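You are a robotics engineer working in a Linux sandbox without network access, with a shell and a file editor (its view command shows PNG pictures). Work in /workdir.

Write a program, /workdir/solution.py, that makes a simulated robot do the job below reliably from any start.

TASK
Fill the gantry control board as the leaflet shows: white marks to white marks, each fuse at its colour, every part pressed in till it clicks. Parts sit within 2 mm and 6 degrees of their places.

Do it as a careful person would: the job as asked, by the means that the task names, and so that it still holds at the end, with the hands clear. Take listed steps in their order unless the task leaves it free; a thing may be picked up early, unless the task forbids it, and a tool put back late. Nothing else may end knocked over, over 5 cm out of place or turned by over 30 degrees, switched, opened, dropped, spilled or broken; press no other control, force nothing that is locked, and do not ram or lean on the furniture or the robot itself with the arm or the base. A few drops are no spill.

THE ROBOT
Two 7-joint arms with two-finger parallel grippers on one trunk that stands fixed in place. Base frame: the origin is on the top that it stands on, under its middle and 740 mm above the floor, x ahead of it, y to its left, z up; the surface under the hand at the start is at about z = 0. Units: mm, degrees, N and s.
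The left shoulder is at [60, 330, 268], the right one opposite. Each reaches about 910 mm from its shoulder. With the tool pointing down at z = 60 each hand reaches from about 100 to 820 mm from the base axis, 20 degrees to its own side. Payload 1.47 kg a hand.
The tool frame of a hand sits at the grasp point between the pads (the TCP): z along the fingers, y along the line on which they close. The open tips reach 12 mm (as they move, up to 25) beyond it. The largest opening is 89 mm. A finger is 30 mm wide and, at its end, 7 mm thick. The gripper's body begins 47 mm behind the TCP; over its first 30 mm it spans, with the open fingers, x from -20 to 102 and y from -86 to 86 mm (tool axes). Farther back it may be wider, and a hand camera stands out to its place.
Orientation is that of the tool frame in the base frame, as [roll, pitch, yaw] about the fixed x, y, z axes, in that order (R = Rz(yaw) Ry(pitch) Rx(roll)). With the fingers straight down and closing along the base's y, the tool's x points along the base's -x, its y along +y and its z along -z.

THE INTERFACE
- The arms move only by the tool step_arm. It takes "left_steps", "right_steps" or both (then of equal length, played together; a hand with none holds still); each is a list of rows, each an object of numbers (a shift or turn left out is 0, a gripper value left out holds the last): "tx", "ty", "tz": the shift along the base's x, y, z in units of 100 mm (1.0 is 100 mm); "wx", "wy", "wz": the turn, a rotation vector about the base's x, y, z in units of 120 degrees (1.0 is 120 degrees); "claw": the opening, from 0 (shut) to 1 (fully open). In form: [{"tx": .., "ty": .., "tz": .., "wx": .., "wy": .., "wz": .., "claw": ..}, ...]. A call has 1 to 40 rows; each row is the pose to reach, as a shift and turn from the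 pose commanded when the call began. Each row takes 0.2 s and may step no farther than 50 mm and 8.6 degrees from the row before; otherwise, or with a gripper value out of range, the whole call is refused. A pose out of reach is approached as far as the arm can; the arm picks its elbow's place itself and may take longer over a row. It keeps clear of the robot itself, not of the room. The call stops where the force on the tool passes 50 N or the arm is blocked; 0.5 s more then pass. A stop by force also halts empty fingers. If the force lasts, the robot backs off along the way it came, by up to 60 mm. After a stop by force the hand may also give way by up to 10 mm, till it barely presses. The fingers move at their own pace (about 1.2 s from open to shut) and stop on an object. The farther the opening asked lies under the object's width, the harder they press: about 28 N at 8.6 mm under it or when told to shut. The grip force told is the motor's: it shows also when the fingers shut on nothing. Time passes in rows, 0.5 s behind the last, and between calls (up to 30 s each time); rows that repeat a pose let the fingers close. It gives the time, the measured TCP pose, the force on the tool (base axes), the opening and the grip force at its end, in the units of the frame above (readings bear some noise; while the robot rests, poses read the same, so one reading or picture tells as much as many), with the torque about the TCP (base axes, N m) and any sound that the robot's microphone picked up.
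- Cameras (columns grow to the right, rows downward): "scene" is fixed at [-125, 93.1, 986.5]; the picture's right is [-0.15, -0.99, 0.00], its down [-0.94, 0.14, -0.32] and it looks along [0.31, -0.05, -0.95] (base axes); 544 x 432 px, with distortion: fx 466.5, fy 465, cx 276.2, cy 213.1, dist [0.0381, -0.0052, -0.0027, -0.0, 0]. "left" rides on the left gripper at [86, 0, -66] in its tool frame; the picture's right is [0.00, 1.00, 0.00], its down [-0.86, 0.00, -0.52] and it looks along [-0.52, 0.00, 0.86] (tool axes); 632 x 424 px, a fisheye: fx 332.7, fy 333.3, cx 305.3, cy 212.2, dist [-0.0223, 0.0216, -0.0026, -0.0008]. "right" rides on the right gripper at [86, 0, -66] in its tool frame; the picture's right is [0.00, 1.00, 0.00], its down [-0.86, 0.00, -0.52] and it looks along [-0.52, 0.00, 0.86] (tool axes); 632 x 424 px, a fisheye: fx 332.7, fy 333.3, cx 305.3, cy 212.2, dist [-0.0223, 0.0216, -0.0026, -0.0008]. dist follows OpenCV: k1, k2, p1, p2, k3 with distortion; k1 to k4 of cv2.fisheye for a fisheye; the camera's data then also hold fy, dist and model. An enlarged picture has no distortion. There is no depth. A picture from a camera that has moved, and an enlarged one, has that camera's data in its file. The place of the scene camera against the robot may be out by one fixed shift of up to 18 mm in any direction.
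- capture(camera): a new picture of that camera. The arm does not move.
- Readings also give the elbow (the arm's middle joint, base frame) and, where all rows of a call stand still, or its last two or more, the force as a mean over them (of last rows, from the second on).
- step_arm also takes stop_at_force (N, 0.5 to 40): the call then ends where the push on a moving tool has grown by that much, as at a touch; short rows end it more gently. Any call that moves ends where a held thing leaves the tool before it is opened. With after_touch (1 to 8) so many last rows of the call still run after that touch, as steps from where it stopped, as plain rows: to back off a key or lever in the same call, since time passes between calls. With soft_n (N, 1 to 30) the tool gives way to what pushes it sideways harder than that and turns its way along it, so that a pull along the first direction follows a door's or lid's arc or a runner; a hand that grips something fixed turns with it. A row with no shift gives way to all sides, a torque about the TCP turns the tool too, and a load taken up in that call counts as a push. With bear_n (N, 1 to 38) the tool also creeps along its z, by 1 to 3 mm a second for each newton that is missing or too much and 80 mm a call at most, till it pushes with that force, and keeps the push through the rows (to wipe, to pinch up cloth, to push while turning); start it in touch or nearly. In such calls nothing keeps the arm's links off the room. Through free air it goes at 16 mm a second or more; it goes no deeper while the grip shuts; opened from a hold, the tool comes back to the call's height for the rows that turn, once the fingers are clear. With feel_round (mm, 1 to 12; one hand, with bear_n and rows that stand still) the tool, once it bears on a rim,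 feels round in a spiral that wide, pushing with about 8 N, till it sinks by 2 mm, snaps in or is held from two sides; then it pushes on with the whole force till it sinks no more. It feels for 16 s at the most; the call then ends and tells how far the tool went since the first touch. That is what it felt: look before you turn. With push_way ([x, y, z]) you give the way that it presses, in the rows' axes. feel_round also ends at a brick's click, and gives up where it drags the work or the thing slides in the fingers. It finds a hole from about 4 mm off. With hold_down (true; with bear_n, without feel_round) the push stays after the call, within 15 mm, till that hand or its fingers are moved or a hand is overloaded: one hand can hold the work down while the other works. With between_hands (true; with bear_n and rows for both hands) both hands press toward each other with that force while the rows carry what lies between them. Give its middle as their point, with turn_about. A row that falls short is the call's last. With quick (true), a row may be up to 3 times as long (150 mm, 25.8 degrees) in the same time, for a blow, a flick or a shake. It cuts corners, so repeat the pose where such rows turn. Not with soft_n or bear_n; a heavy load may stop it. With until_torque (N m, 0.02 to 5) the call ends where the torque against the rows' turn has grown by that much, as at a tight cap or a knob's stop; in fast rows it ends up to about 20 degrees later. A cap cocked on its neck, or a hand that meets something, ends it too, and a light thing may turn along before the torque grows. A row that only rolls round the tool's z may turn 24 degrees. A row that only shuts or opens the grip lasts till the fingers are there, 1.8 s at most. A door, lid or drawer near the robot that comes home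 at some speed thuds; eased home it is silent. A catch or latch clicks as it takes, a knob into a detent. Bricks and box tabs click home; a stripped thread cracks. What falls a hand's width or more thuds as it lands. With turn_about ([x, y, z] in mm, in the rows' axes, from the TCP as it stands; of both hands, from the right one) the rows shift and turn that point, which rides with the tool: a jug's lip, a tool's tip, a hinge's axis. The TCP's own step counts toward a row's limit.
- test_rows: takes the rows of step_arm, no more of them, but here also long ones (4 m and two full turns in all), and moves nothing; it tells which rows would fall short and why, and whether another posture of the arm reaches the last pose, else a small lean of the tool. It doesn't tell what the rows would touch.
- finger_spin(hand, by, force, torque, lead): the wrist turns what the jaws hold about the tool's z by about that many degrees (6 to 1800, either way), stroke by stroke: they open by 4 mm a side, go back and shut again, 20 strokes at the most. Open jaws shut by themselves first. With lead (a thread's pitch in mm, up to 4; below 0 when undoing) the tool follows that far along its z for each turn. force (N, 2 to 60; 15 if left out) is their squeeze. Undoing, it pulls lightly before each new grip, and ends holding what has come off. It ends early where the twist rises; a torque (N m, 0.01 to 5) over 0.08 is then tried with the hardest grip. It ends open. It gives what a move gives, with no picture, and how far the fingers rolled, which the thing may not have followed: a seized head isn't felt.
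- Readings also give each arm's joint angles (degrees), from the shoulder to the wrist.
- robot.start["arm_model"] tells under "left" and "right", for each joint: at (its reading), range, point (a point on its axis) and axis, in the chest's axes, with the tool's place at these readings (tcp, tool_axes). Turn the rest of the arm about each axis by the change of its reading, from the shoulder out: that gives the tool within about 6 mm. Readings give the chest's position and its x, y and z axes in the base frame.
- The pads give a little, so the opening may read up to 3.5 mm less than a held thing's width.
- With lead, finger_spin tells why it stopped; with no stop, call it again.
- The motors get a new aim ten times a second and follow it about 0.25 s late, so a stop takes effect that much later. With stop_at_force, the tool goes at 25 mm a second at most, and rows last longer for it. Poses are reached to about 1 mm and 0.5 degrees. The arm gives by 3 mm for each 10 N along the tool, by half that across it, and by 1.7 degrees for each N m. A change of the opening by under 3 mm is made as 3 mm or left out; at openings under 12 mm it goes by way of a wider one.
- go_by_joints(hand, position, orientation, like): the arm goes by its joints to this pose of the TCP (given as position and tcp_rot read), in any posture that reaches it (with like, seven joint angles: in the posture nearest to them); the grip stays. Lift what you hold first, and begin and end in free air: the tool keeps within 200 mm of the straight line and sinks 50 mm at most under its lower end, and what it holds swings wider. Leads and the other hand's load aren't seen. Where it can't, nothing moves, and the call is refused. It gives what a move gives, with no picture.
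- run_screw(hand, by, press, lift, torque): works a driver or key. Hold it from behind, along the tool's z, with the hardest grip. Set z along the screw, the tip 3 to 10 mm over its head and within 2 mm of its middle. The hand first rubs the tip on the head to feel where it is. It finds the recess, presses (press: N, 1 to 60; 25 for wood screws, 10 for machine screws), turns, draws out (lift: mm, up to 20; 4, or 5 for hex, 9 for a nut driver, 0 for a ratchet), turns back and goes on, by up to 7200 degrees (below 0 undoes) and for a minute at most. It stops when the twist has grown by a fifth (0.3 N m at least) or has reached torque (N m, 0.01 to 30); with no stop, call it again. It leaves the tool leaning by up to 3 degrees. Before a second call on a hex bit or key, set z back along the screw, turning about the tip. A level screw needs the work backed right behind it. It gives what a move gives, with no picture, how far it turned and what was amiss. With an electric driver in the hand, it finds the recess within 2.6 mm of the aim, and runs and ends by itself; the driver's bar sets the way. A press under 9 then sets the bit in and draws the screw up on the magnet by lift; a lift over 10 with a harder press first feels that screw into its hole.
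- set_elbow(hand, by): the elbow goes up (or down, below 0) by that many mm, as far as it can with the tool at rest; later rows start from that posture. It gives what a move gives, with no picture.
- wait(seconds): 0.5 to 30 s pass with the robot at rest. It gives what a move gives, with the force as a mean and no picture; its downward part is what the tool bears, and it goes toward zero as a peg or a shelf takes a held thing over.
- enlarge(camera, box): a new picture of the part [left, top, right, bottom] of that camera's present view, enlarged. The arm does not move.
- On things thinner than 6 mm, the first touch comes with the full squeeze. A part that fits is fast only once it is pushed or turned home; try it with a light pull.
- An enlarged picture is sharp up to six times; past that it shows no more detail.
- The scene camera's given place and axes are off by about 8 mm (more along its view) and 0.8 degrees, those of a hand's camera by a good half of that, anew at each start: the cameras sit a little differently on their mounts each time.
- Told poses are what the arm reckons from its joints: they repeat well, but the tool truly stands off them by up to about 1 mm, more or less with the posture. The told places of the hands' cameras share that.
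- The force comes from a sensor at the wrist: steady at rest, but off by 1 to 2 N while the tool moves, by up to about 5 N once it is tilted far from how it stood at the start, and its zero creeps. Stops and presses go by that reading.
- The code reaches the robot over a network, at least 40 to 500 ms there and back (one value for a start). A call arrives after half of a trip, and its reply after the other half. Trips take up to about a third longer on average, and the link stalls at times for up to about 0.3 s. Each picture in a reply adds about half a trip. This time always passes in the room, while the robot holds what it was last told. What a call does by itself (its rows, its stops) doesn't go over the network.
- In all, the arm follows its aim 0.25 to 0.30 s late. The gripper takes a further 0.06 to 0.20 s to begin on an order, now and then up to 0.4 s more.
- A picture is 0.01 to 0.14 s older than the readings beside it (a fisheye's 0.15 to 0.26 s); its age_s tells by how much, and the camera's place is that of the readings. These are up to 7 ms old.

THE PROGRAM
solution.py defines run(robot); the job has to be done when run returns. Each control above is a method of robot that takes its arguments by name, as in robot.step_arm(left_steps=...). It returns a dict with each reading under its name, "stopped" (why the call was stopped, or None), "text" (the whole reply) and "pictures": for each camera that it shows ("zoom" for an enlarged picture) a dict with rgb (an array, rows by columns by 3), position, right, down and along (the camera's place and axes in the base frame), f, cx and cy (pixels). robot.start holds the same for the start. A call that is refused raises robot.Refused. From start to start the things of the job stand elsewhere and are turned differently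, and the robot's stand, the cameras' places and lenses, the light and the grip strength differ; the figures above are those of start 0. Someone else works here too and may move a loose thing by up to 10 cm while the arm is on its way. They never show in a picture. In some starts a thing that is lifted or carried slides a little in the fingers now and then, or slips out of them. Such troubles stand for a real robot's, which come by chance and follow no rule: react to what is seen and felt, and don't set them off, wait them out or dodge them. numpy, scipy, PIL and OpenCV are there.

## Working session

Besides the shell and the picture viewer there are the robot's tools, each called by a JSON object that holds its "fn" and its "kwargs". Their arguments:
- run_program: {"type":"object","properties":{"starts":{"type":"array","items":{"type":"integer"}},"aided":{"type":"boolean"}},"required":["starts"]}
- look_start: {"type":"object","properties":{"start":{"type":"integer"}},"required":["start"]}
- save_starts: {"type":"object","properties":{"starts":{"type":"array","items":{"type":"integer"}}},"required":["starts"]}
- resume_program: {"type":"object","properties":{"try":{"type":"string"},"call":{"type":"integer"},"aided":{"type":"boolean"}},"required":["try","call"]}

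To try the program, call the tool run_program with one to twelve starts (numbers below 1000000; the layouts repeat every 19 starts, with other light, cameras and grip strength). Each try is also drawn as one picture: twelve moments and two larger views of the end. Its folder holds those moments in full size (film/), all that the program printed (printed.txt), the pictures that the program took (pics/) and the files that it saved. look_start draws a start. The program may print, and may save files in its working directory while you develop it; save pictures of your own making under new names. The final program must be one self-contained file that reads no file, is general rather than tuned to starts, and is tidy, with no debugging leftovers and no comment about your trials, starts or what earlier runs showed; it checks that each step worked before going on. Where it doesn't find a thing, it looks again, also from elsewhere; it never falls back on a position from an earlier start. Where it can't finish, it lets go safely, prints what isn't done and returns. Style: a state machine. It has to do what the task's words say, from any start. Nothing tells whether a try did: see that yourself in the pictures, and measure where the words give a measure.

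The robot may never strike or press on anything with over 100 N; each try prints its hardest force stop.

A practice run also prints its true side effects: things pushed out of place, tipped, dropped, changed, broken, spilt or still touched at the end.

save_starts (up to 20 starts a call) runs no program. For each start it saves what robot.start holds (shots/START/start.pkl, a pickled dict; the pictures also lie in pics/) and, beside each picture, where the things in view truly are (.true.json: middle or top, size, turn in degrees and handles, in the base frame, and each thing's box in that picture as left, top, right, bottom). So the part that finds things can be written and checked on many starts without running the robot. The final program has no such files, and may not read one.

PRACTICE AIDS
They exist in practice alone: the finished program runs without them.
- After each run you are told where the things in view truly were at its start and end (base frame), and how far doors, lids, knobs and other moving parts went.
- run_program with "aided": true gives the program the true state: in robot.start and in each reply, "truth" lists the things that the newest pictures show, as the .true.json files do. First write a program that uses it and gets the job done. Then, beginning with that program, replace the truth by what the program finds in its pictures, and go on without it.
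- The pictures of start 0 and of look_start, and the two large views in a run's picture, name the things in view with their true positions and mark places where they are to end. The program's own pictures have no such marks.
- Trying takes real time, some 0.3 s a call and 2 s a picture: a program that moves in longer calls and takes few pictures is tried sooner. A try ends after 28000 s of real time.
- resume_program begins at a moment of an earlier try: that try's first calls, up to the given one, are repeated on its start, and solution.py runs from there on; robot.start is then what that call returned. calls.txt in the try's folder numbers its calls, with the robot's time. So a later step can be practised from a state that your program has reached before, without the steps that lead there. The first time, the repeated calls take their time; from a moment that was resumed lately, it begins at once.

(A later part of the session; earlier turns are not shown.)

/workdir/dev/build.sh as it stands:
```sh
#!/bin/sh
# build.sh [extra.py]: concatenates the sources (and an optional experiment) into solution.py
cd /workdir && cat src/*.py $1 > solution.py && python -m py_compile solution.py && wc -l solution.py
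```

```bash
cd /workdir; cat src/d_*.py; sed -n 1,230p src/h_*.py
```

```text
# ------------------------------------------------------------------ vision

class View:
    """An undistorted picture with its camera's pose in the base frame."""

    def __init__(self, picture, camera, blockers=()):
        self.rgb = picture['rgb']
        self.f, self.centre = picture['f'], np.array([picture['cx'], picture['cy']])
        self.camera = camera
        self.blockers = list(blockers)
        self.size = np.array(self.rgb.shape[1::-1])
        self.smooth = cv2.GaussianBlur(self.rgb.astype(np.float32), (0, 0), 0.8)

    @property
    def eye(self):
        return self.camera[:3, 3]

    def project(self, points):
        local = apply(inverse(self.camera), points)
        return self.f * local[..., :2] / np.maximum(local[..., 2:], 1e-3) + self.centre

    def rays(self, pixels):
        flat = (np.asarray(pixels, float) - self.centre) / self.f
        return np.concatenate([flat, np.ones_like(flat[..., :1])], -1) @ self.camera[:3, :3].T

    def at_height(self, pixels, z):
        rays = self.rays(pixels)
        return self.eye + rays * (z - self.eye[2]) / np.minimum(rays[..., 2:], -1e-3)

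    def scale(self, point):
        """Pixels for each mm at this point."""
        return self.f / max(apply(inverse(self.camera), point)[2], 1.0)

    def shows(self, points, margin=3):
        """Which points lie in the picture with nothing known in front of them."""
        pixels = self.project(points)
        seen = ((pixels > margin) & (pixels < self.size - 1 - margin)).all(1)
        for shape, pose in self.blockers:
            if seen.any():
                back = inverse(pose)
                seen[seen] = ~shape.hides(apply(back, points[seen]), apply(back, self.eye))
        return seen

    def outlines_before(self, point):
        """The pixels of the corners of each known solid that is nearer than a point."""
        ray, distance = unit(point - self.eye), norm(point - self.eye)
        for shape, pose in self.blockers:
            if norm(np.cross(apply(pose, shape.middle) - self.eye, ray)) < shape.span + 0.3 * distance:
                for corners in (apply(pose, corners) for corners in shape.corners):
                    if norm(corners.mean(0) - self.eye) < distance and ((corners - self.eye) @ self.camera[:3, 2]).min() > 5:
                        yield self.project(corners)

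    def sample(self, image, pixels):
        return cv2.remap(image, pixels.astype(np.float32), None, cv2.INTER_LINEAR,
                         borderMode=cv2.BORDER_REPLICATE)


def told_camera(picture):
    rotation = np.column_stack([picture['right'], picture['down'], picture['along']])
    return frame(squared_up(rotation), picture['position'])


class Edges:
    """A shape's edge samples in one view, each with the picture's edges that cross its normal."""

    def __init__(self, view, shape, pose, reach):
        index, points, weight = shape.edges_from(apply(inverse(pose), view.eye))
        seen = view.shows(apply(pose, points))
        self.view, self.index, self.points, self.weight = view, index[seen], points[seen], weight[seen]
        self.scale = view.scale(apply(pose, self.points.mean(0) if seen.any() else shape.middle))
        if not seen.any():
            return
        world = apply(pose, self.points)
        self.pixels = view.project(world)
        along = unit(view.project(world + 0.1 * shape.tangent[self.index] @ pose[:3, :3].T) - self.pixels)
        self.normal = along[:, ::-1] * (1, -1)
        outward = view.project(world + 0.1 * shape.second[self.index] @ pose[:3, :3].T) - self.pixels
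        self.normal *= np.where((self.normal * outward).sum(1) < 0, -1, 1)[:, None]
        half = int(np.ceil(reach * self.scale)) + 3
        steps = np.arange(-half, half + 1)
        line = self.pixels[:, None] + steps[:, None] * self.normal[:, None]
        profile = sum(view.sample(view.smooth, line + aside * along[:, None]) for aside in (-1.5, 0, 1.5)) / 3
        slope = (profile[:, 2:] - profile[:, :-2]) / 2
        strength = np.linalg.norm(slope, axis=2)
        kind, rising = shape.kind[self.index, None], slope.sum(2) > 0
        wrong_way = ((kind == BRIGHT) & rising) | ((kind == DARK) & ~rising)
        before, here, after = strength[:, :-2], strength[:, 1:-1], strength[:, 2:]
        peak = (here > before) & (here >= after) & (here > 2.0) & ~wrong_way[:, 1:-1]
        self.offsets = steps[2:-2] + 0.5 * (before - after) / np.minimum(before - 2 * here + after, -1e-6)
        relative = here / np.maximum((here * peak).max(1, keepdims=True), 1e-6)
        self.quality = peak * np.minimum(here / 6.0, 1.0) * np.minimum(0.25 + 1.5 * relative, 1.0)

    def match(self, pose, width):
        """For each sample at this pose: how far off its best edge lies (mm), and that match's worth."""
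        now = ((self.view.project(apply(pose, self.points)) - self.pixels) * self.normal).sum(1)
        error = (self.offsets - now[:, None]) / self.scale
        worth = self.quality / (1 + (error / max(width, 0.6 / self.scale)) ** 2) ** 2
        best = (np.arange(len(error)), worth.argmax(1))
        return error[best], worth[best]

    def slopes(self, pose):
        """How each sample moves along its normal (mm) with a twist of the shape in its own frame."""
        to_camera = inverse(self.view.camera) @ pose
        local = apply(to_camera, self.points)
        pull = np.c_[self.normal, -(self.normal * local[:, :2]).sum(1) / local[:, 2]]
        pull = (pull * self.view.f / local[:, 2:] / self.scale) @ to_camera[:3, :3]
        return np.c_[pull, np.radians(np.cross(self.points, pull))]


@dataclass
class Fit:
    pose: np.ndarray
    support: float


def fit_edges(views, shape, pose, stiffness, reaches=(2.5, 1.2, 0.5)):
    """Move a shape till its edges lie on those of the pictures. The
    stiffness (6 x 6, in the shape's frame) ties it to its first pose."""
    anchor, support = pose, 0.0
    for reach in reaches:
        found = [edges for edges in (Edges(view, shape, pose, reach) for view in views) if len(edges.index)]
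        if sum(len(edges.index) for edges in found) < 12:
            return Fit(pose, 0.0)
        for width in reach * np.array([0.8, 0.55, 0.4, 0.3]):
            information, push = np.zeros((6, 6)), np.zeros(6)
            for edges in found:
                error, worth = edges.match(pose, width)
                slopes = edges.slopes(pose)
                weighted = slopes.T * (worth * edges.weight / (0.1 + 0.6 * width) ** 2)
                seen, pull = weighted @ slopes, weighted @ error
                # A shape's apparent size tells its distance only roughly.
                doubt = np.r_[0.15 / shape.span * (shape.middle - apply(inverse(pose), edges.view.eye)), 0, 0, 0]
                tied = seen @ doubt
                information += seen - np.outer(tied, tied) / (1 + doubt @ tied)
                push += pull - tied * (doubt @ pull) / (1 + doubt @ tied)
            astray = untwist(inverse(anchor) @ pose)
            pose = pose @ twist(np.linalg.solve(information + stiffness, push - stiffness @ astray))
        support = (sum(edges.match(pose, 0.45)[1] @ edges.weight for edges in found)
                   / sum(edges.weight.sum() for edges in found))
    return Fit(pose, support)


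def turned_stiffness(stiffness, pose):
    """A stiffness as it is for a shape that has this pose in the stiffness's frame."""
    both = np.kron(np.eye(2), pose[:3, :3])
    return both.T @ stiffness @ both


def spring(shifts, turns, pose=np.eye(4)):
    """The stiffness that allows these shifts (mm) and turns (degrees), given along
    the axes of a frame in which the shape has this pose."""
    return turned_stiffness(np.diag(1.0 / np.r_[np.broadcast_to(shifts, 3), np.broadcast_to(turns, 3)] ** 2), pose)


# ---------------------------------------------------------- finding things

LEAST_WORTH, SURE_WORTH = 0.22, 0.36
TONE_AXES = np.array([[0.3, 0.3, 0.3], [0.707, -0.707, 0], [0.408, 0.408, -0.816]], np.float32)


def tones(rgb):
    """Brightness and two colour figures, to which exposure and colour cast only add constants."""
    return np.log(np.asarray(rgb, np.float32) + 10) @ TONE_AXES.T


def tone_of(colour):
    return tones(PALETTE[colour]) - tones(PALETTE['table'])


def shrunk(view, point, half, pixel):
    """The tones of a square round a point, in pixels of this many mm and half of them each
    way, and a mask that is 0 where the view ends or something known stands in front."""
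    step, centre = view.scale(point) * pixel, view.project(point)
    grid = centre + step * np.stack(np.meshgrid(*2 * [np.arange(-half, half + 1)]), -1)
    soft = cv2.GaussianBlur(view.rgb, (0, 0), 0.45 * step) if step > 1.5 else view.rgb
    clear = ((grid >= 0) & (grid <= view.size - 1)).all(2).astype(np.float32)
    for outline in view.outlines_before(point):
        cv2.fillConvexPoly(clear, cv2.convexHull(np.round((outline - centre) / step + half).astype(np.int32)), 0)
    return tones(view.sample(soft, grid)), clear


def table_tone(image):
    """The tone of the bare table in a picture's light, from its dull half; as far as that is green, it is the board's."""
    flat, board = image.reshape(-1, 3), tone_of('laminate')
    dull = np.median(flat[np.argsort(np.linalg.norm(flat[:, 1:], axis=1))[:max(len(flat) // 2, 1)]], axis=0)
    return dull - np.clip(1.5 * dull[1] / board[1] - 0.4, 0, 1) * board


def correlations(image, clear, drawings, masks):
    """How well each drawing agrees, inside its mask, with each window of an image where that is clear."""
    size = (int(np.sqrt(masks.shape[1])),) * 2
    masks = masks / masks.sum(1, keepdims=True)
    weighted = drawings.transpose(0, 2, 1) * masks[:, None]

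    def windows(values):
        return np.lib.stride_tricks.sliding_window_view(values, size, (0, 1)).reshape(-1, masks.shape[1])

    seen, valid = windows(image * clear[..., None]), np.ones_like(masks[:1]) if clear.all() else windows(clear)
    share = valid @ masks.T + 1e-6
    seen_mean = (seen @ masks.T).reshape(-1, 3, len(masks)) / share[:, None]
    drawn_mean = (valid @ weighted.reshape(-1, masks.shape[1]).T).reshape(len(valid), -1, 3).transpose(0, 2, 1) / share[:, None]
    agreement = seen.reshape(len(seen) // 3, -1) @ weighted.reshape(len(masks), -1).T / share - (seen_mean * drawn_mean).sum(1)
    seen_spread = np.maximum(windows((image ** 2).sum(2) * clear) @ masks.T / share - (seen_mean ** 2).sum(1), 0) + 0.002
    drawn_spread = np.maximum(valid @ ((drawings ** 2).sum(2) * masks).T / share - (drawn_mean ** 2).sum(1), 0) + 1e-4
    scale = np.sqrt(np.sqrt(seen_spread * drawn_spread) * (seen_spread + drawn_spread) / 2)
    return agreement / scale * np.sqrt(np.minimum(share / 0.6, 1))


def likeness(view, shape, poses, slack, detail=16):
    """Compare a view with drawings of a shape at poses that share its middle, each shifted by up to slack
    mm. Gives each pose's best correlation and the pixel where its middle then shows."""
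    middle, pixel = apply(poses[0], shape.middle), shape.span / detail
    half, reach, step = int(detail) + 3, int(np.ceil(slack / pixel)), view.scale(middle) * pixel
    size, centre = 2 * half + 1, view.project(middle)
    image, clear = shrunk(view, middle, half + reach, pixel)
    outside = clear > 0
    outside[2:-2, 2:-2] = False
    rim = image[outside] if outside.any() else image[0]
    table = table_tone(rim)
    ground = np.exp(np.linalg.solve(TONE_AXES, np.median(rim, axis=0) - table + tones(PALETTE['table']))) - 10
    blank = np.tile(np.r_[np.maximum(ground, 0), 0].astype(np.float32), (4 * size, 4 * size, 1))
    drawings, masks = [], []
    for pose in poses:
        shade = 0.7 + 0.3 * np.maximum(shape.face_normals @ pose[2, :3], -0.5)
        values = np.c_[shape.face_colours * shade[:, None], np.ones(len(shade))].tolist()
        pixels = 4 * ((view.project(apply(pose, shape.face_corners)) - centre) / step + half) + 1.5
        canvas = shape.paint(blank.copy(), pixels, apply(inverse(pose), view.eye), values)
        canvas = cv2.GaussianBlur(cv2.resize(canvas, (size, size), interpolation=cv2.INTER_AREA), (3, 3), 0.55)
        drawings.append(tones(canvas[..., :3]).reshape(-1, 3))
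        masks.append(np.minimum(cv2.blur(canvas[..., 3], (7, 7)) * 3, 1).ravel())
    scores = correlations(image - table, clear, np.array(drawings), np.array(masks))
    rows, columns = np.divmod(scores.argmax(0), 2 * reach + 1)
    return scores.max(0), centre + step * (np.c_[columns, rows] - reach)


def about_middle(shape, rotation, middle):
    """The pose with this rotation that puts a shape's middle at a point."""
    return placed(rotation, middle) @ frame(None, -shape.middle)


def tipped(up):
    """A rotation that turns this direction of a shape upward."""
    return inverse(axes(X if abs(up[0]) < 0.9 else -Z, up))


def best_matches(view, shape, rotations, middle, slack, count, detail=16):
    """The poses that look most like what a view shows near a point; seen from above, they keep its height."""
    scores, pixels = likeness(view, shape, [about_middle(shape, r, middle) for r in rotations], slack, detail)
    chosen = []
    for i in np.argsort(-scores):
        if len(chosen) < count and all(gap(rotations[i], rotations[j])[1] > 25 for j in chosen):
            chosen.append(i)
    if lean(view.eye - middle) < 60:
        places = view.at_height(pixels, middle[2])
    else:
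        places = view.eye + unit(view.rays(pixels)) * norm(middle - view.eye)
    return [(scores[i], about_middle(shape, rotations[i], places[i])) for i in chosen]


def strength_of(image, colour):
    """How much each pixel's tones look like a colour; green counts as far as it is brighter than the board's."""
    relative = image - table_tone(image)
    chroma, wanted = relative[..., 1:], tone_of(colour)[1:]
    if colour == 'black':
        dark = -1.3 * image[..., 0] - 2 * np.maximum(np.linalg.norm(chroma, axis=2) - 0.15, 0)
        return cv2.morphologyEx(dark, cv2.MORPH_CLOSE, np.ones((5, 5)))
    if colour == 'green':
        red, green, blue = np.exp(relative @ np.linalg.inv(TONE_AXES).T).transpose(2, 0, 1)
        return np.clip(4 * (green - np.maximum(red, blue)) - 0.5, 0, 1)
    way = unit(wanted)
    return np.clip((chroma @ way - 1.2 * np.abs(chroma @ (-way[1], way[0]))) / (0.6 * norm(wanted)), 0, 1)


def blobs(view, colours, size, least=0.12):
    """The spots of these colours, about this many mm wide, that a view shows: their places a little
    above the table and their strengths, the strongest first. A piece of a line counts as weak."""
    width = size * view.scale(view.at_height(view.size / 2, 0))
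    zoom = min(10.0 / width, 1.0)
    image, width = tones(cv2.resize(view.rgb, None, fx=zoom, fy=zoom, interpolation=cv2.INTER_AREA)), width * zoom
    strength = np.max([strength_of(image, colour) for colour in colours], axis=0).astype(np.float32)
    spot = cv2.GaussianBlur(strength, (0, 0), 0.3 * width) - cv2.GaussianBlur(strength, (0, 0), 0.9 * width)
    rows, columns = np.nonzero((spot == cv2.dilate(spot, np.ones((int(width) | 1,) * 2))) & (spot > least))
    soft = cv2.GaussianBlur(strength, (0, 0), 0.5 * width)
    xx, xy, yy = (cv2.Sobel(soft, -1, 2 - n, n) for n in range(3))
    spot *= np.clip(1.2 - np.hypot(xx - yy, 2 * xy) / np.maximum(-xx - yy, 1e-6), 0.2, 1)
    order = np.argsort(-spot[rows, columns])
    pixels = (np.c_[columns, rows][order] + 0.5) * view.size[0] / image.shape[1] - 0.5
    return zip(view.at_height(pixels, 10), spot[rows, columns][order])


def on_level(pose, sink=0.3):
    """The stiffness for a thing that may only slide and turn on what it stands on."""
    return spring((6, 6, sink), (0.3, 0.3, 8), pose)


def find_flat(views, shape):
    """The pose of a large thing that lies flat on the table, or None."""
    matches, fits = [], []
    for view in views:
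        middle = view.at_height(view.size / 2, shape.middle[2])
        turns = [turn(Z, a) for a in range(0, 360, 10)]
        matches += [(*match, view) for match in best_matches(view, shape, turns, middle, 130, 2, shape.span // 7)]
    for _, pose, view in sorted(matches, key=lambda match: -match[0])[:10]:
        turns = [turn(Z, heading(pose[:3, 0]) + a) for a in range(-10, 11, 2)]
        score, pose = best_matches(view, shape, turns, apply(pose, shape.middle), 20, 1, 40)[0]
        fit = fit_edges([view], shape, pose, on_level(pose, 4), (5, 3, 1.5, 1))
        fits.append((fit.support * score * view.shows(apply(pose, shape.points)).mean(), fit.pose))
    worth, pose = max(fits, key=lambda fit: fit[0], default=(0, None))
    return pose if worth > 0.1 else None


def find_holder(views):
    """The holder's pose from the views of calibrated cameras, or None."""
    pose = find_flat(views, HOLDER)
    if pose is None:
        return None
    pose = shift(*pose[:2, 3]) @ turn(Z, heading(pose[:3, 0]))
    return fit_edges(views, HOLDER, pose, on_level(pose, 0.01), (6, 4, 2)).pose


def find_leaflet(views):
    """The pose of the leaflet, from the long step in brightness along its lower edge; or None."""
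    cell, xs, ys = 3.0, np.arange(300, 760, 3.0), np.arange(-520, 720, 3.0)
    grid = np.stack(np.meshgrid(xs, ys, [0.0], indexing='ij'), -1).reshape(-1, 3)
    total, count = np.zeros((len(xs), len(ys)), np.float32), np.zeros((len(xs), len(ys)), np.float32)
    for view in views:
        image = tones(view.sample(view.smooth, view.project(grid).reshape(len(xs), len(ys), 2)))
        colourful = np.maximum(np.linalg.norm((image - table_tone(image))[..., 1:], axis=2) - 0.25, 0)
        paper = 1.3 * image[..., 0] + 2 * image[..., 2] - 3 * colourful
        seen = cv2.erode(view.shows(grid).reshape(total.shape).astype(np.uint8), np.ones((9, 3)), borderValue=0)
        ahead = np.minimum(np.roll(paper, -1, 0), np.roll(paper, -3, 0))
        total += seen * np.clip(ahead - np.maximum(np.roll(paper, 1, 0), np.roll(paper, 3, 0)), 0, 0.3) / 0.3
        count += seen
    step, yaws, scores = total / np.maximum(count, 1), np.arange(-30, 31), []
    for yaw in yaws:
        kernel = np.zeros((101, 161), np.float32)
        for along in np.arange(-CARD_SIZE[1] / 2 - 24, CARD_SIZE[1] / 2 + 25, cell):
            row, column = np.round(along / cell * level(yaw + 90)[:2]).astype(int) + (50, 80)
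            kernel[row, column] += cell / (CARD_SIZE[1] if abs(along) <= CARD_SIZE[1] / 2 else -60)
        scores.append(cv2.filter2D(step, -1, kernel, borderType=cv2.BORDER_CONSTANT))
    scores, fits = np.array(scores), []
    for _ in range(3):
        yaw, row, column = np.unravel_index(scores.argmax(), scores.shape)
        pose = shift(xs[row], ys[column]) @ turn(Z, yaws[yaw]) @ CARD_IN_LEAFLET
        fit = fit_edges(views, CARD, pose, on_level(pose), (8, 4))
        sides = [edges.match(fit.pose, 3.0)[1][edges.points[:, 0] > 10]
                 for edges in (Edges(view, CARD, fit.pose, 4) for view in views) if len(edges.index)]
        fits.append((scores.max() * np.concatenate([[0], *sides]).mean(), fit.pose @ inverse(CARD_IN_LEAFLET)))
        scores[:, max(row - 12, 0):row + 13] = 0
    worth, pose = max(fits, key=lambda fit: fit[0])
    return pose if worth > 0.15 else None


def judged(views, kind, fit):
    """A fitted part, with how well its colours and edges agree with the views (0 to 1)."""
    alike = np.mean([likeness(view, kind.shape, [fit.pose], 0.1, 22)[0][0] for view in views])
    support = fit.support if len(views) == 1 else np.mean(
        [fit_edges([view], kind.shape, fit.pose, spring(0.5, 0.01), (0.8,)).support for view in views])
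    return Part(kind, fit.pose, max(alike, 0) * support, support)


def part_at_rest(view, kind, pixel, bench, slack=9.0, thorough=False):
    """The part, lying or standing in a usual way, that best explains a view near a pixel."""
    shape, floor, matches = kind.shape, bench.floor(view.at_height(pixel, 12)), []
    rests = [(up, floor - ((shape.hull - shape.middle) @ up).min()) for up in kind.rests]
    if floor >= HOLDER.high[2]:
        rests.append((Z, floor + shape.middle[2]))
    for up, height in rests:
        rotations = [turn(Z, a) @ tipped(up) for a in range(0, 360, 12)]
        matches += best_matches(view, shape, rotations, view.at_height(pixel, height), slack, 2)
    best = sorted(matches, key=lambda match: -match[0])[:10 if thorough else 3]
    fits = []
    for score, pose in best:
        if score > (0.3 if thorough else max(0.42, best[0][0] - 0.08)):
            rotations = [turn(Z, a) @ placed(pose, (0, 0, 0)) for a in range(-9, 10, 3)]
            pose = best_matches(view, shape, rotations, apply(pose, shape.middle), 1.5, 1, 28)[0][1]
            fits.append(fit_edges([view], shape, pose, resting(Part(kind, pose)), (1.4, 0.8, 0.5)))
    return max((judged([view], kind, fit) for fit in fits), key=lambda part: part.worth, default=None)


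def meeting_point(views, pixels):
    """The point that lies nearest to the rays through a pixel of each view."""
```

```bash
cd /workdir; sed -n 230,430p src/h_*.py; cat dev/spy.py dev/go.sh dev/x.sh dev/t_kin.py
```

```text
    """The point that lies nearest to the rays through a pixel of each view."""
    across = [np.eye(3) - np.outer(ray, ray) for ray in (unit(view.rays(pixel)) for view, pixel in zip(views, pixels))]
    return np.linalg.solve(sum(across), sum(matrix @ view.eye for matrix, view in zip(across, views)))


def part_anyhow(views, kind, middle):
    """The part, turned in any way, that best explains two views near a point."""
    shape, fits, tried = kind.shape, [], []
    ups = [level(137.5 * i) * np.sqrt(1 - z * z) + z * Z for i, z in enumerate(np.linspace(-0.98, 0.98, 70))]
    rotations = [turn(Z, a) @ tipped(up) for up in ups if len(kind.turns) == 1 or up[1] > -0.1 for a in range(0, 360, 20)]
    found = [likeness(view, shape, [about_middle(shape, r, middle) for r in rotations], 8, 13) for view in views]
    for i in np.argsort(-sum(scores for scores, _ in found)):
        if len(tried) < 6 and all(gap(rotations[i], other)[1] > 25 for other in tried):
            tried.append(rotations[i])
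            pose = about_middle(shape, rotations[i], meeting_point(views, [pixels[i] for _, pixels in found]))
            fits.append(fit_edges(views, shape, pose, spring(4, 15), (2.5, 1.8, 1.2, 0.8, 0.5)))
    return max((judged(views, kind, fit) for fit in fits), key=lambda part: part.worth)


def stripe_scores(view, pose, rolls):
    """How well the capacitor's sleeve shows its stripe after each of these rolls (in steps
    of 3 degrees): from 2 where it plainly does to -2 where it does not; 0 where that side is hidden."""
    normals = np.array([level(a) for a in range(0, 360, 3)])[:, None]
    points = apply(pose, 9.1 * normals + np.arange(2, 30)[:, None] * Z)
    seen = (unit(view.eye - points) * (normals @ pose[:3, :3].T)).sum(2) > 0.25
    seen &= view.shows(points.reshape(-1, 3)).reshape(seen.shape)
    red, _, blue = np.log(view.sample(view.smooth, view.project(points)) + 10).transpose(2, 0, 1)

    def evidence(values, valid):
        return (np.clip(values, -1, 1) * valid).sum(1) / np.maximum(valid.sum(1), 10)

    pale = evidence(np.minimum((blue - red + 0.25) / 0.1, (blue - 3.8) / 0.3), seen)
    step, both = np.roll(blue, -1, 0) - np.roll(blue, 1, 0), np.roll(seen, -1, 0) & np.roll(seen, 1, 0)
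    rising, falling = (evidence((way * step - 0.22) / 0.22, both) for way in (1, -1))
    inside = (np.asarray(rolls)[:, None] + np.arange(STRIPE[0], STRIPE[1] + 1, 3)) // 3 % 120
    broken = np.maximum(np.maximum(rising, falling), 0)[inside[:, 3:-3]].max(1)
    return pale[inside].mean(1) + (rising[inside[:, 0]] + falling[inside[:, -1]]) / 2 - broken


def rolled(views, part, stiffness, expected=None):
    """A round part turned about its axis as its stripe, or else its pins, show it. A pose
    that it is expected to have settles what the views leave open."""
    rolls = np.arange(-180, 180, 3)
    scores = sum(stripe_scores(view, part.pose, rolls) for view in views)
    if expected is not None:
        scores += 0.6 * np.exp(-(wrap(rolls - heading(part.pose[:3, :3].T @ expected[:3, 0])) / 20) ** 2)
    best = scores.argmax()
    likely = [turn(Z, roll) for roll in rolls[(scores > scores[best] - 0.1) & ((rolls - rolls[best]) % 15 == 0)]]
    fits = [fit_edges(views, part.kind.shape, part.pose @ roll, turned_stiffness(stiffness, roll), (0.9, 0.5)) for roll in likely]
    return judged(views, part.kind, max(fits, key=lambda fit: fit.support))


def measure(views, kind, middle, bench):
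    """The part near a point, from close views of it; or None."""
    guesses = [part for part in (part_at_rest(view, kind, view.project(middle), bench, 9, True) for view in views) if part]
    settled = [judged(views, kind, fit_edges(views, kind.shape, part.pose, resting(part))) for part in guesses]
    best = max(settled, key=lambda part: part.worth, default=Part(kind, about_middle(kind.shape, np.eye(4), middle), 0.0))
    if len(views) > 1:
        askew = [judged(views, kind, fit_edges(views, kind.shape, best.pose, spring(4, 15)))]
        if best.worth < 0.6:
            askew.append(part_anyhow(views, kind, middle))
        best = max([best] + [part for part in askew if part.worth > best.worth + 0.06], key=lambda part: part.worth)
    if kind.round:
        best = rolled(views, best, loose_in_roll(best, spring(1, 2)))
    else:
        body = shift(*kind.holds[0].middle)
        flipped = [fit_edges(views, kind.shape, best.pose @ body @ turn(axis, 180) @ inverse(body), spring(1, 2)) for axis in (X, Y)]
        best = max([best] + [judged(views, kind, fit) for fit in flipped], key=lambda part: part.worth)
    return best if best.worth > SURE_WORTH else None


def followed(view, part, stiffness, rotations, slack):
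    """A part fitted anew near its expected pose, from which it may have turned by one of these rotations."""
    shape, fits = part.kind.shape, []
    matches = best_matches(view, shape, [rotation @ placed(part.pose, (0, 0, 0)) for rotation in rotations], part.middle, slack, 2, 26)
    for pose in [part.pose] + [pose for _, pose in matches]:
        fits.append(fit_edges([view], shape, pose, stiffness, (1.6, 0.9, 0.5)))

    def likelihood(found):
        astray = (found.middle - part.middle) @ part.pose[:3, :3]
        return found.worth * np.exp(-astray @ stiffness[:3, :3] @ astray / 50)

    best = max((judged([view], part.kind, fit) for fit in fits), key=likelihood)
    best.pose = min((best.pose @ turn(Z, a) for a in part.kind.turns), key=lambda pose: gap(pose, part.pose)[1])
    return rolled([view], best, stiffness, part.pose) if part.kind.round else best


def in_fingers(view, part, tool, play):
    """A held part fitted anew; play is how far it may have turned unnoticed. It is taken
    to sit as before, unless the view plainly shows that it has slid or turned."""
    shape, ray, closing = part.kind.shape, unit(part.middle - view.eye), tool[:3, 1]

    def stiffness(turning):
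        return loose_in_roll(part, spring((1.2, 0.4, 1.2), (0.2, turning, 0.2), inverse(tool) @ part.pose))

    def fitted(pose, turning):
        return judged([view], part.kind, fit_edges([view], shape, pose, stiffness(turning), (1.6, 0.9, 0.5)))

    def slid(angles):
        rotations = [turn(closing, a) @ placed(part.pose, (0, 0, 0)) for a in angles]
        for _, pose in best_matches(view, shape, rotations, part.middle, 8, 2, 26):
            across = np.cross(apply(pose, shape.middle) - view.eye, closing)
            slide = across @ (view.eye - part.middle) / (across @ tool[:3, 2])
            yield about_middle(shape, pose, part.middle + slide * tool[:3, 2])

    def preferred(old, poses, turning, gain, more_support):
        new = max((fitted(pose, turning) for pose in poses), key=lambda found: found.worth)
        return new if new.worth > gain * old.worth and new.support > old.support + more_support else old

    # Along the line of sight the old place is the surer one.
    best = fitted(part.pose, play)
    best.pose = moved(best.pose, -0.8 * ((best.middle - part.middle) @ ray) * ray)
    best = preferred(best, slid([0]), play, 1.06, -0.01)
    if best.support < 0.72:
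        ways = [d * ray for d in (-10, -5, 5, 10)] + [d * tool[:3, 2] for d in (-3, 3, 6)]
        best = preferred(best, [*slid(range(-40, 41, 5)), *(moved(best.pose, way) for way in ways)], 3, 1.15, 0.08)
    return rolled([view], best, stiffness(play), part.pose) if part.kind.round else best


def loose_in_roll(part, stiffness):
    """The stiffness with a round part left free to turn about its axis."""
    if part.kind.round:
        stiffness[5, :] = stiffness[:, 5] = 0
        stiffness[5, 5] = 1 / 20 ** 2
    return stiffness


def resting(part):
    """The stiffness for a part at rest."""
    return loose_in_roll(part, on_level(part.pose, 0.5))


def spots_of(view, kind, others):
    """The spots in a view that have the colour of a kind of part and are none of these others."""
    return [(spot, strength) for spot, strength in blobs(view, kind.colours, 1.1 * kind.shape.span)
            if view.shows(spot + 0.7 * kind.shape.span * np.array([0 * Z, X, Y, -X, -Y])) @ (2, 1, 1, 1, 1) >= 5
            and all(norm((spot - other.middle)[:2]) > 12 for other in others)]


def find_parts(view, kinds, bench):
    """The parts of these kinds that a view seems to show. A black part's spot takes in its shadow."""
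    parts = [part_at_rest(view, kind, view.project(spot), bench, (0.7 if 'black' in kind.colours else 0.45) * kind.shape.span)
             for kind in kinds for spot, _ in spots_of(view, kind, bench.seated.values())[:18]]
    return [part for part in parts if part and part.worth > LEAST_WORTH]


def distinct(parts):
    """Of sightings that overlap, only the best."""
    kept = []
    for part in sorted(parts, key=lambda part: -part.worth):
        if all(norm((part.middle - other.middle)[:2]) > 0.42 * (part.kind.shape.span + other.kind.shape.span) for other in kept):
            kept.append(part)
    return kept


def board_in(view, board):
    """A fit of the board in one view, from a guess of its pose that may be some centimetres off."""
    fits = [fit_edges([view], BOARD, board, spring(2, 0.5), (1.5, 0.8, 0.5))]
    turns, middle = [turn(Z, heading(board[:3, 0]) + a) for a in (-2, 0, 2)], apply(board, COARSE_BOARD.middle)
    for height in (0, -7, 7, -14, 14):
        if fits[-1].support < 0.65:
            _, guess = best_matches(view, COARSE_BOARD, turns, middle + height * Z, 22, 1, 44)[0]
            guess = fit_edges([view], BOARD, guess, spring(6, 0.7), (6, 5, 4, 3, 2)).pose
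            fits.append(fit_edges([view], BOARD, guess, spring(2, 0.5), (1.5, 0.8, 0.5)))
    return max(fits, key=lambda fit: fit.support)


def calibrate(views, board):
    """The board's pose and each camera's error on its mount, from views of the board (with their
    hands) whose cameras stand as told. Each arm may also misjudge its own place a little."""
    def unpack(values):
        return shift(*values[:2]) @ turn(Z, values[2]), dict(zip(HANDS, values[3:].reshape(2, 9)))

    def misfits(values):
        pose, errors = unpack(values)
        apart = [untwist(inverse(moved(told, errors[hand][6:]) @ twist(errors[hand]) @ seen) @ pose)
                 for hand, told, seen in sights]
        return np.r_[(np.array(apart) / np.repeat((0.25, 0.12), 3)).ravel(),
                     values[3:] / np.tile((5, 5, 9, 0.5, 0.5, 0.5, 0.7, 0.7, 0.1), 2)]

    cameras, values = [view.camera for _, view in views], np.r_[board[:2, 3], heading(board[:3, 0]), np.zeros(18)]
    for _ in range(3):
        (board, errors), sights = unpack(values), []
        for (hand, view), told in zip(views, cameras):
            view.camera = moved(told, errors[hand][6:]) @ twist(errors[hand])
            fit = board_in(view, board)
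            if fit.support > 0.45:
                sights.append((hand, told, inverse(view.camera) @ fit.pose))
        if any(sum(sight[0] == hand for sight in sights) < 2 for hand in HANDS):
            raise Trouble('the cameras do not see the board well')
        values = least_squares(misfits, values, loss='soft_l1').x
    board, errors = unpack(values)
    return board, {hand: twist(errors[hand]) for hand in HANDS}


# ---- development aids
import pickle, time, os, traceback, re
np.set_printoptions(suppress=True, precision=2, linewidth=170)
LOG = []; MOVES = []; TRACE = open('trace.txt', 'w')
def say(*a): print(*a, file=TRACE, flush=True)
class Spy:
    def __init__(s, robot):
        s.r = robot; s.start = robot.start; s.Refused = robot.Refused; s.last = dict(robot.start); s.tag = None; s.n = 0; s.job = None
    def __getattr__(s, name):
        def f(**k):
            try:
                r = getattr(s.r, name)(**k)
            except s.Refused as e:
                h = k.get('hand', 'left'); say('      REFUSED', name, h, str(e)[:24], 'from', np.array(s.last[h + '_position']), np.round(s.last[h + '_joint angles']), 'to', np.array(k.get('position', 0)), np.round(k.get('like', 0)))
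                MOVES.append(dict(ok=False, k=k, last={a: b for a, b in s.last.items() if a not in ('pictures', 'text', 'truth')})); raise
            if name == 'go_by_joints': MOVES.append(dict(ok=True, k=k, last={a: b for a, b in s.last.items() if a not in ('pictures', 'text', 'truth')}, after=r[k['hand'] + '_joint angles'], took=r['time'] - s.last['time']))
            s.n += 1
            if name != 'test_rows': s.last.update(r)
            elif 'every row is in reach' not in r['text']: say('      test:', r['text'][:260].replace('\n', ' '))
            if name == 'enlarge':
                LOG.append(dict(tag=s.tag, camera=s.job and s.job.rig.camera(k['camera']), n=s.n, hand=k['camera'], picture=r['pictures']['zoom'], truth=r.get('truth'),
                                reading={a: b for a, b in s.last.items() if a not in ('pictures', 'text', 'truth')}))
            extra = {a: b for a, b in k.items() if not a.endswith('_steps')} if name == 'step_arm' else {}
            sound = r.get('heard') or []
            h = 'left' if 'left_steps' in k or k.get('hand') == 'left' else 'right'
            claw = name == 'step_arm' and 'claw' in k[h + '_steps'][0]
            if extra or sound or r.get('stopped') or claw:
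                say(f'      #{s.n} {name} {h} {extra} pos {r.get(h + "_position")} F {r.get(h + "_ft_force")} w {r.get(h + "_gripper_width")} g {r.get(h + "_grip_force")} | {r.get("stopped")} | {sound}')
            return r
        return f
def save_log():
    for l in LOG:
        l['picture'] = dict(l['picture'], rgb=cv2.imencode('.jpg', l['picture']['rgb'], [cv2.IMWRITE_JPEG_QUALITY, 96, cv2.IMWRITE_JPEG_SAMPLING_FACTOR, cv2.IMWRITE_JPEG_SAMPLING_FACTOR_444])[1])
    pickle.dump(LOG, open('log.pkl', 'wb'))
def desc(g): return f'hold{g.hold.axis} w{g.hold.width} +{g.opening-g.hold.width:.0f} z{g.tool[:3,2]} x{g.tool[:3,0]} tip{apply(g.tool,(0,0,tip_reach(g.hold.width)))} A{g.contact():.0f}'
def wrap_method(cls, name, after):
    old = getattr(cls, name)
    def new(self, *a, **k):
        r = old(self, *a, **k); after(self, r, *a, **k); return r
    setattr(cls, name, new)
_followed = followed
def followed(view, part, stiffness, rotations, slack, *more):
    r = _followed(view, part, stiffness, rotations, slack, *more)
    say(f'    followed#{len(LOG)-1} {part.kind.name} worth {r.worth:.2f} sup {r.support:.2f} moved {r.middle - part.middle} turned {untwist(inverse(part.pose) @ r.pose)[3:]}')
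    LOG[-1].setdefault('fits', []).append((part.kind.name, part.pose, r.pose, r.worth)); LOG[-1]['camera'] = view.camera
    return r
_in_fingers = in_fingers
def in_fingers(view, part, tool, play):
    r = _in_fingers(view, part, tool, play)
    say(f'    held#{len(LOG)-1} {part.kind.name} worth {r.worth:.2f} sup {r.support:.2f} moved {(r.middle - part.middle) @ tool[:3,:3]} turned {untwist(inverse(tool) @ r.pose @ inverse(part.pose) @ tool)[3:]}')
    LOG[-1].setdefault('fits', []).append((part.kind.name, part.pose, r.pose, r.worth)); LOG[-1]['camera'] = view.camera
    return r
wrap_method(Planner, 'picking', lambda s, m, p, so: say('    plan', p.middle, m and (m.hand, round(float(m.cost), 1), desc(m.grasp))))
wrap_method(Hands, 'sight_socket', lambda s, g, *a, **k: say('    goal', g[:3, 3], 'from here', untwist(inverse(g) @ s.rig.tool(s.hand)), desc(s.grasp)))
wrap_method(Scout, 'inspect', lambda s, m, p: say('    inspect', p.middle, m and (m.middle, m.pose[2, :3], round(float(m.worth), 2))))
wrap_method(Hands, 'height_seen', lambda s, h, *a: say(f'    height#{len(LOG)-1}', h))
wrap_method(Planner, 'meeting', lambda s, m, h, a, b: say('    meeting', desc(a), '->', desc(b), m and [(x.hand, x.pose[:3, 3], x.pose[:3, 2]) for x in m]))
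def snapshot(job):
    b = job.bench; P = lambda p: (p.kind.name, p.pose, p.worth); h = job.hands
    return dict(board=b.board, leaflet=b.leaflet, holder=b.holder, corr=dict(job.rig.correction), mount=job.rig.mount, loose=[P(p) for p in b.loose], doubtful=[P(p) for p in b.doubtful],
                seated={s.name: P(p) for s, p in b.seated.items()}, aim=dict(job.rig.aim), res=[])
def restore(job, d):
    b = job.bench; P = lambda t: Part(next(k for k in KINDS if k.name == t[0]), t[1], t[2])
    b.board, b.leaflet, b.holder, job.rig.correction, job.rig.mount, job.rig.aim = d['board'], d['leaflet'], d['holder'], d['corr'], d['mount'], d['aim']
    b.loose, b.doubtful = [P(t) for t in d['loose']], [P(t) for t in d['doubtful']]
    b.seated = {s: P(d['seated'][s.name]) for s in SOCKETS if s.name in d['seated']}; job.scout.tours = 1
def freeze(o, memo):
    if id(o) in memo: return memo[id(o)]
    if isinstance(o, Kind): return {'@': 'kind', 'n': o.name}
    if isinstance(o, Socket): return {'@': 'socket', 'n': o.name}
    if isinstance(o, (Part, Grasp, Move, Hold, Effort)):
        memo[id(o)] = d = {'@': type(o).__name__}; d['v'] = {k: freeze(v, memo) for k, v in vars(o).items()}; return d
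    if isinstance(o, dict): return {'@': 'dict', 'v': [(freeze(k, memo), freeze(v, memo)) for k, v in o.items()]}
    if isinstance(o, (list, tuple)): return type(o)(freeze(v, memo) for v in o)
    return o.copy() if isinstance(o, np.ndarray) else o
def thaw(o, memo):
    if isinstance(o, (list, tuple)): return type(o)(thaw(v, memo) for v in o)
    if not isinstance(o, dict): return o
    if id(o) in memo: return memo[id(o)]
    t = o['@']
    if t == 'kind': return next(k for k in KINDS if k.name == o['n'])
    if t == 'socket': return next(k for k in SOCKETS if k.name == o['n'])
    if t == 'dict': return {thaw(k, memo): thaw(v, memo) for k, v in o['v']}
    memo[id(o)] = r = globals()[t](**{k: thaw(v, memo) for k, v in o['v'].items()}); return r
def holders(job): return dict(job=job, bench=job.bench, mover=job.mover, hands=job.hands, scout=job.scout, planner=job.planner, rig=job.rig)
SKIP = ('rig', 'bench', 'mover', 'hands', 'scout', 'planner', 'robot', 'reading', 'arms', 'lenses', 'postures')
def full(job): return freeze({n: {k: v for k, v in vars(o).items() if k not in SKIP and not callable(v)} for n, o in holders(job).items()}, {})
def unfull(job, d):
    for n, attrs in thaw(d, {}).items(): vars(holders(job)[n]).update(attrs)
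SNAPS = {}; STATES = []
def traced(robot, resume=None, only=None, state=None):
    """resume=(run, call) restores the bench at a choose; state=(run, index) restores everything at any state"""
    robot = Spy(robot); t0 = time.time(); old = resume or state
    if old:
        first = f'/workdir/runs/{old[0]}/start.pkl'
        first = pickle.load(open(first if os.path.exists(first) else f'/workdir/shots/{old[0].split("start")[1]}/start.pkl', 'rb'))
        now = {**first, **robot.start, 'pictures': first['pictures']}
        robot.start = first; job = Job(robot); job.rig.reading = dict(now); robot.last = dict(now)
    else:
        job = Job(robot)
    robot.job = job
    pickle.dump({k: v for k, v in robot.start.items()}, open('start.pkl', 'wb'))
    for name in [n for n in vars(Job) if not n.startswith('_') and n != 'run' and callable(getattr(Job, n)) and getattr(Job, n).__code__.co_argcount == 1]:
        def w(f=getattr(job, name), name=name):
            robot.tag = (name, job.socket and job.socket.name)
            if name == 'choose': SNAPS[robot.n] = snapshot(job)
            say(f'[S{len(STATES)} c{robot.n} t={job.rig.reading["time"]:.0f} real={time.time() - t0:.0f}] {name} {job.socket and job.socket.name}')
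            STATES.append(dict(name=name, n=robot.n, time=job.rig.reading['time'], state=full(job), reading={a: b for a, b in job.rig.reading.items() if a not in ('pictures', 'text', 'truth')}))
            try: return f()
            except Trouble as e: say('  TROUBLE', e); raise
            except Exception: say('  BUG', traceback.format_exc()[-900:]); raise
        w.__name__ = name
        setattr(job, name, w)
    if resume:
        d = pickle.load(open(f'/workdir/runs/{resume[0]}/snaps.pkl', 'rb'))[resume[1]]; robot.n = resume[1]
        restore(job, d); job.begin = job.choose; job.done = list(job.bench.seated)
    if state:
        d = pickle.load(open(f'/workdir/runs/{state[0]}/states.pkl', 'rb'))[state[1]]; robot.n = d['n']
        unfull(job, d['state']); job.rig.reading = {**d['reading'], **{k: v for k, v in now.items() if k in d['reading'] and first.get(k) is not v}}; job.begin = getattr(job, d['name'])
    if only is not None: job.agenda = [s for s in SOCKETS if s.name in only]
    try: job.run()
    except Exception: print(traceback.format_exc()[-900:])
    finally:
        save_log(); pickle.dump(SNAPS, open('snaps.pkl', 'wb')); pickle.dump(STATES, open('states.pkl', 'wb')); pickle.dump(MOVES, open('moves.pkl', 'wb'))
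        if SNAPS: pickle.dump(SNAPS[min(SNAPS)], open('bench.pkl', 'wb'))
    print('time', job.rig.reading['time'], 'real', round(time.time() - t0), 'seated', len(job.done))
#!/bin/sh
# go.sh "args of traced": builds solution.py with the tracing wrapper
cd /workdir; (cat dev/spy.py; echo "def run(robot): traced(robot, $1)") > /tmp/x.py; dev/build.sh /tmp/x.py
#!/bin/sh
cd /workdir; cat dev/spy.py dev/$1.py > /tmp/x.py; dev/build.sh /tmp/x.py
"""the whole job on a kinematic stand-in for the robot, with true places instead of vision"""
from lib import *
import traceback
def true_bench(s):
    T=truth(s); N={t['name']:t for t in T}
    off=np.array(N['white puzzle piece']['centre'][:2])-(380,-368) if 'white puzzle piece' in N else np.array(N['dark output flange']['centre'][:2])-(302,550)
    board=shift(*(off+(295,40))); h=N['pink parts holder']
    holder=shift(*h['centre'][:2])@turn(Z,h['yaw']+90)
    if 'control board leaflet' in N: l=N['control board leaflet']; leaflet=shift(*l['centre'][:2])@turn(Z,wrap(2*(l['yaw']+90))/2)@shift(-96)
    else: leaflet=board@shift(185,0)
    parts=[]
    for k,t in true_parts(s):
        R=turn(Z,t['yaw']+90)
        if t['tilt']>45: R=R@(turn(X,90) if 'fuse' in k.name else turn(Y,90))
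        p=about_middle(k.shape,R,t['centre']); low=apply(p,k.shape.hull)[:,2].min(); f=max(t['foot_top_z'][0],0)
        parts.append(Part(k,moved(p,(f-low)*Z),.9))
    return board,leaflet,holder,parts
class Eye:
    def __init__(s,e): s.eye=e
class Fake:
    class Refused(Exception): pass
    def __init__(s,n):
        s.start=pickle.load(open(f'/workdir/shots/{n}/start.pkl','rb')); s.arms={h:Arm(h,s.start) for h in HANDS}
        s.j={h:np.array(s.start[h+'_joint angles'],float) for h in HANDS}; s.w={h:88. for h in HANDS}; s.t=0; s.job=None; s.worst={}
        s.p={h:s.arms[h].pose(s.j[h]) for h in HANDS}
    def reply(s):
        r={'stopped':None,'time':s.t}
        for h in HANDS:
            a=pose_arguments(s.p[h]); r.update({h+'_position':a['position'],h+'_tcp_rot':a['orientation'],h+'_joint angles':s.j[h].tolist(),h+'_gripper_width':s.w[h]})
        return r
    def clear(s,h,j):
        m=s.job.mover; b=hand_boxes(s.w[h]); return min(m.room_between(h,j,b,s.j[OTHER[h]],hand_boxes(s.w[OTHER[h]]))+3,m.own_room(h,j,b)+13)
    def go_by_joints(s,hand,position,orientation,like):
        pose=frame(Rotation.from_euler('xyz',orientation,degrees=True).as_matrix(),position); j=s.arms[hand].solve(pose,like)
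        if j is None: j=np.array(like) if gap(s.arms[hand].pose(like),pose)[0]<1 else None
        if j is None or min(s.clear(hand,x) for x in np.linspace(s.j[hand],j,12))<0: print('      refused',hand,np.round(position)); raise s.Refused('no way')
        s.t+=1+np.abs(j-s.j[hand]).max()/42; s.j[hand]=j; s.p[hand]=pose; return s.reply()
    def play(s,k):
        h='left' if 'left_steps' in k else 'right'; j=s.j[h]; pose=s.p[h]
        for row in k[h+'_steps']:
            v=np.array([row.get(a,0) for a in ('tx','ty','tz','wx','wy','wz')])*np.repeat((100,120),3); d=twist(v)
            if not v.any(): continue
            pose=frame(d[:3,:3]@s.p[h][:3,:3],s.p[h][:3,3]+v[:3]); j=s.arms[h].solve(pose,j)
            if j is None or s.clear(h,j)<0: return h,None,None
        return h,j,pose
    def test_rows(s,**k): return {'text':'every row is in reach' if s.play(k)[1] is not None else 'short'}
    def step_arm(s,**k):
        h,j,pose=s.play(k); s.t+=.5+.2*len(k[h+'_steps'])
        if j is not None: s.j[h],s.p[h]=j,pose
        c=k[h+'_steps'][0].get('claw')
        if c is not None: s.w[h]=c*89 or s.width; s.t+=.8
        return s.reply()
def simulate(n,verbose=False):
    robot=Fake(n); job=robot.job=Job(robot); board,leaflet,holder,parts=true_bench(n); b=job.bench; H=job.hands; log=[]
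    def survey():
        if b.board is None:
            for hand,spot in Scout.TILES:
                if not works(job.mover.face,hand,spot,430,(0,15,30),range(0,360,60),range(0,360,90)): log.append(f'  no tile {hand} {spot}')
            b.board=board; looks=[]
            job.scout.look=lambda h,*a: (looks.append(h),Eye(job.rig.camera(h)[:3,3]))[1]; globals()['calibrate']=lambda v,bd:(bd,job.rig.correction); import lib; lib.calibrate=globals()['calibrate']
            job.scout.calibrate_cameras(); log.append(f'  stations {looks.count("left")}+{looks.count("right")} t={robot.t:.0f}')
            b.leaflet,b.holder,b.loose=leaflet,holder,parts
    job.scout.survey=survey
    import lib
    lib.measure=lambda views,kind,middle,bench:(len(views)<2 and log.append('  one view only'),next(replace(p) for p in b.loose if norm(p.middle-middle)<1))[1]
    job.scout.look=lambda h,*a:Eye(job.rig.camera(h)[:3,3])
    def hover(move):
        part=job.part
        job.rig.grip(move.hand,move.grasp.opening); job.mover.go(*H.short_of(move,-STANDOFF*move.pose[:3,2])); robot.width=move.grasp.hold.width
        log.append(f'  {job.socket.name:9} {part.kind.name[:9]:9} {part.middle.round()} {move.hand} cost {move.cost:.1f} tilt {lean(-move.pose[:3,2]):.0f} A{move.grasp.contact():.0f} +{move.grasp.opening-move.grasp.hold.width:.0f} other j1 {robot.j[OTHER[move.hand]][0]:.0f}'+(' spare' if move.grasp.hold.spare else '')); return part
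    H.hover=hover; H.sight_loose=lambda h,p:p; H.sight_held=lambda *a:True; H.sight_socket=lambda so,move,*a:move.pose; H.height_seen=lambda so:0
    def take(taking):
        H.adjust(taking.hand,taking.pose@shift(z=-STANDOFF)); H.close_in(taking.hand,taking.pose); robot.width=taking.grasp.hold.width; log[-1]+=' PASS'; return H.shut_on(taking.hand,H.held(),taking.grasp)
    H.take_over=take
    def bear(hand,*a,**k): job.rig.glide(hand,job.move.pose); return True
    job.rig.bear=bear
    old=H.lay_down
    def lay(m):
        p=old(m); log[-1]+=' LAY'; k=p.kind
        if lean(p.pose[:3,2])<50: p.pose=axes(p.pose[:3,0],Z,p.pose[:3,3])
        p.pose=moved(p.pose,-apply(p.pose,k.shape.hull)[:,2].min()*Z); return p
    H.lay_down=lay
    t=time.time(); job.run()
    print(f'== {n}: {len(job.done)} done, robot {robot.t:.0f} s, cpu {time.time()-t:.0f} s')
    for l in log:
        if verbose or not('cost' in l) or float(l.split('cost ')[1].split()[0])>8 or 'LAY' in l: print(l)
    sys.stdout.flush()
if __name__=='__main__':
    for n in eval(sys.argv[1]): simulate(n,len(sys.argv)>2)
```

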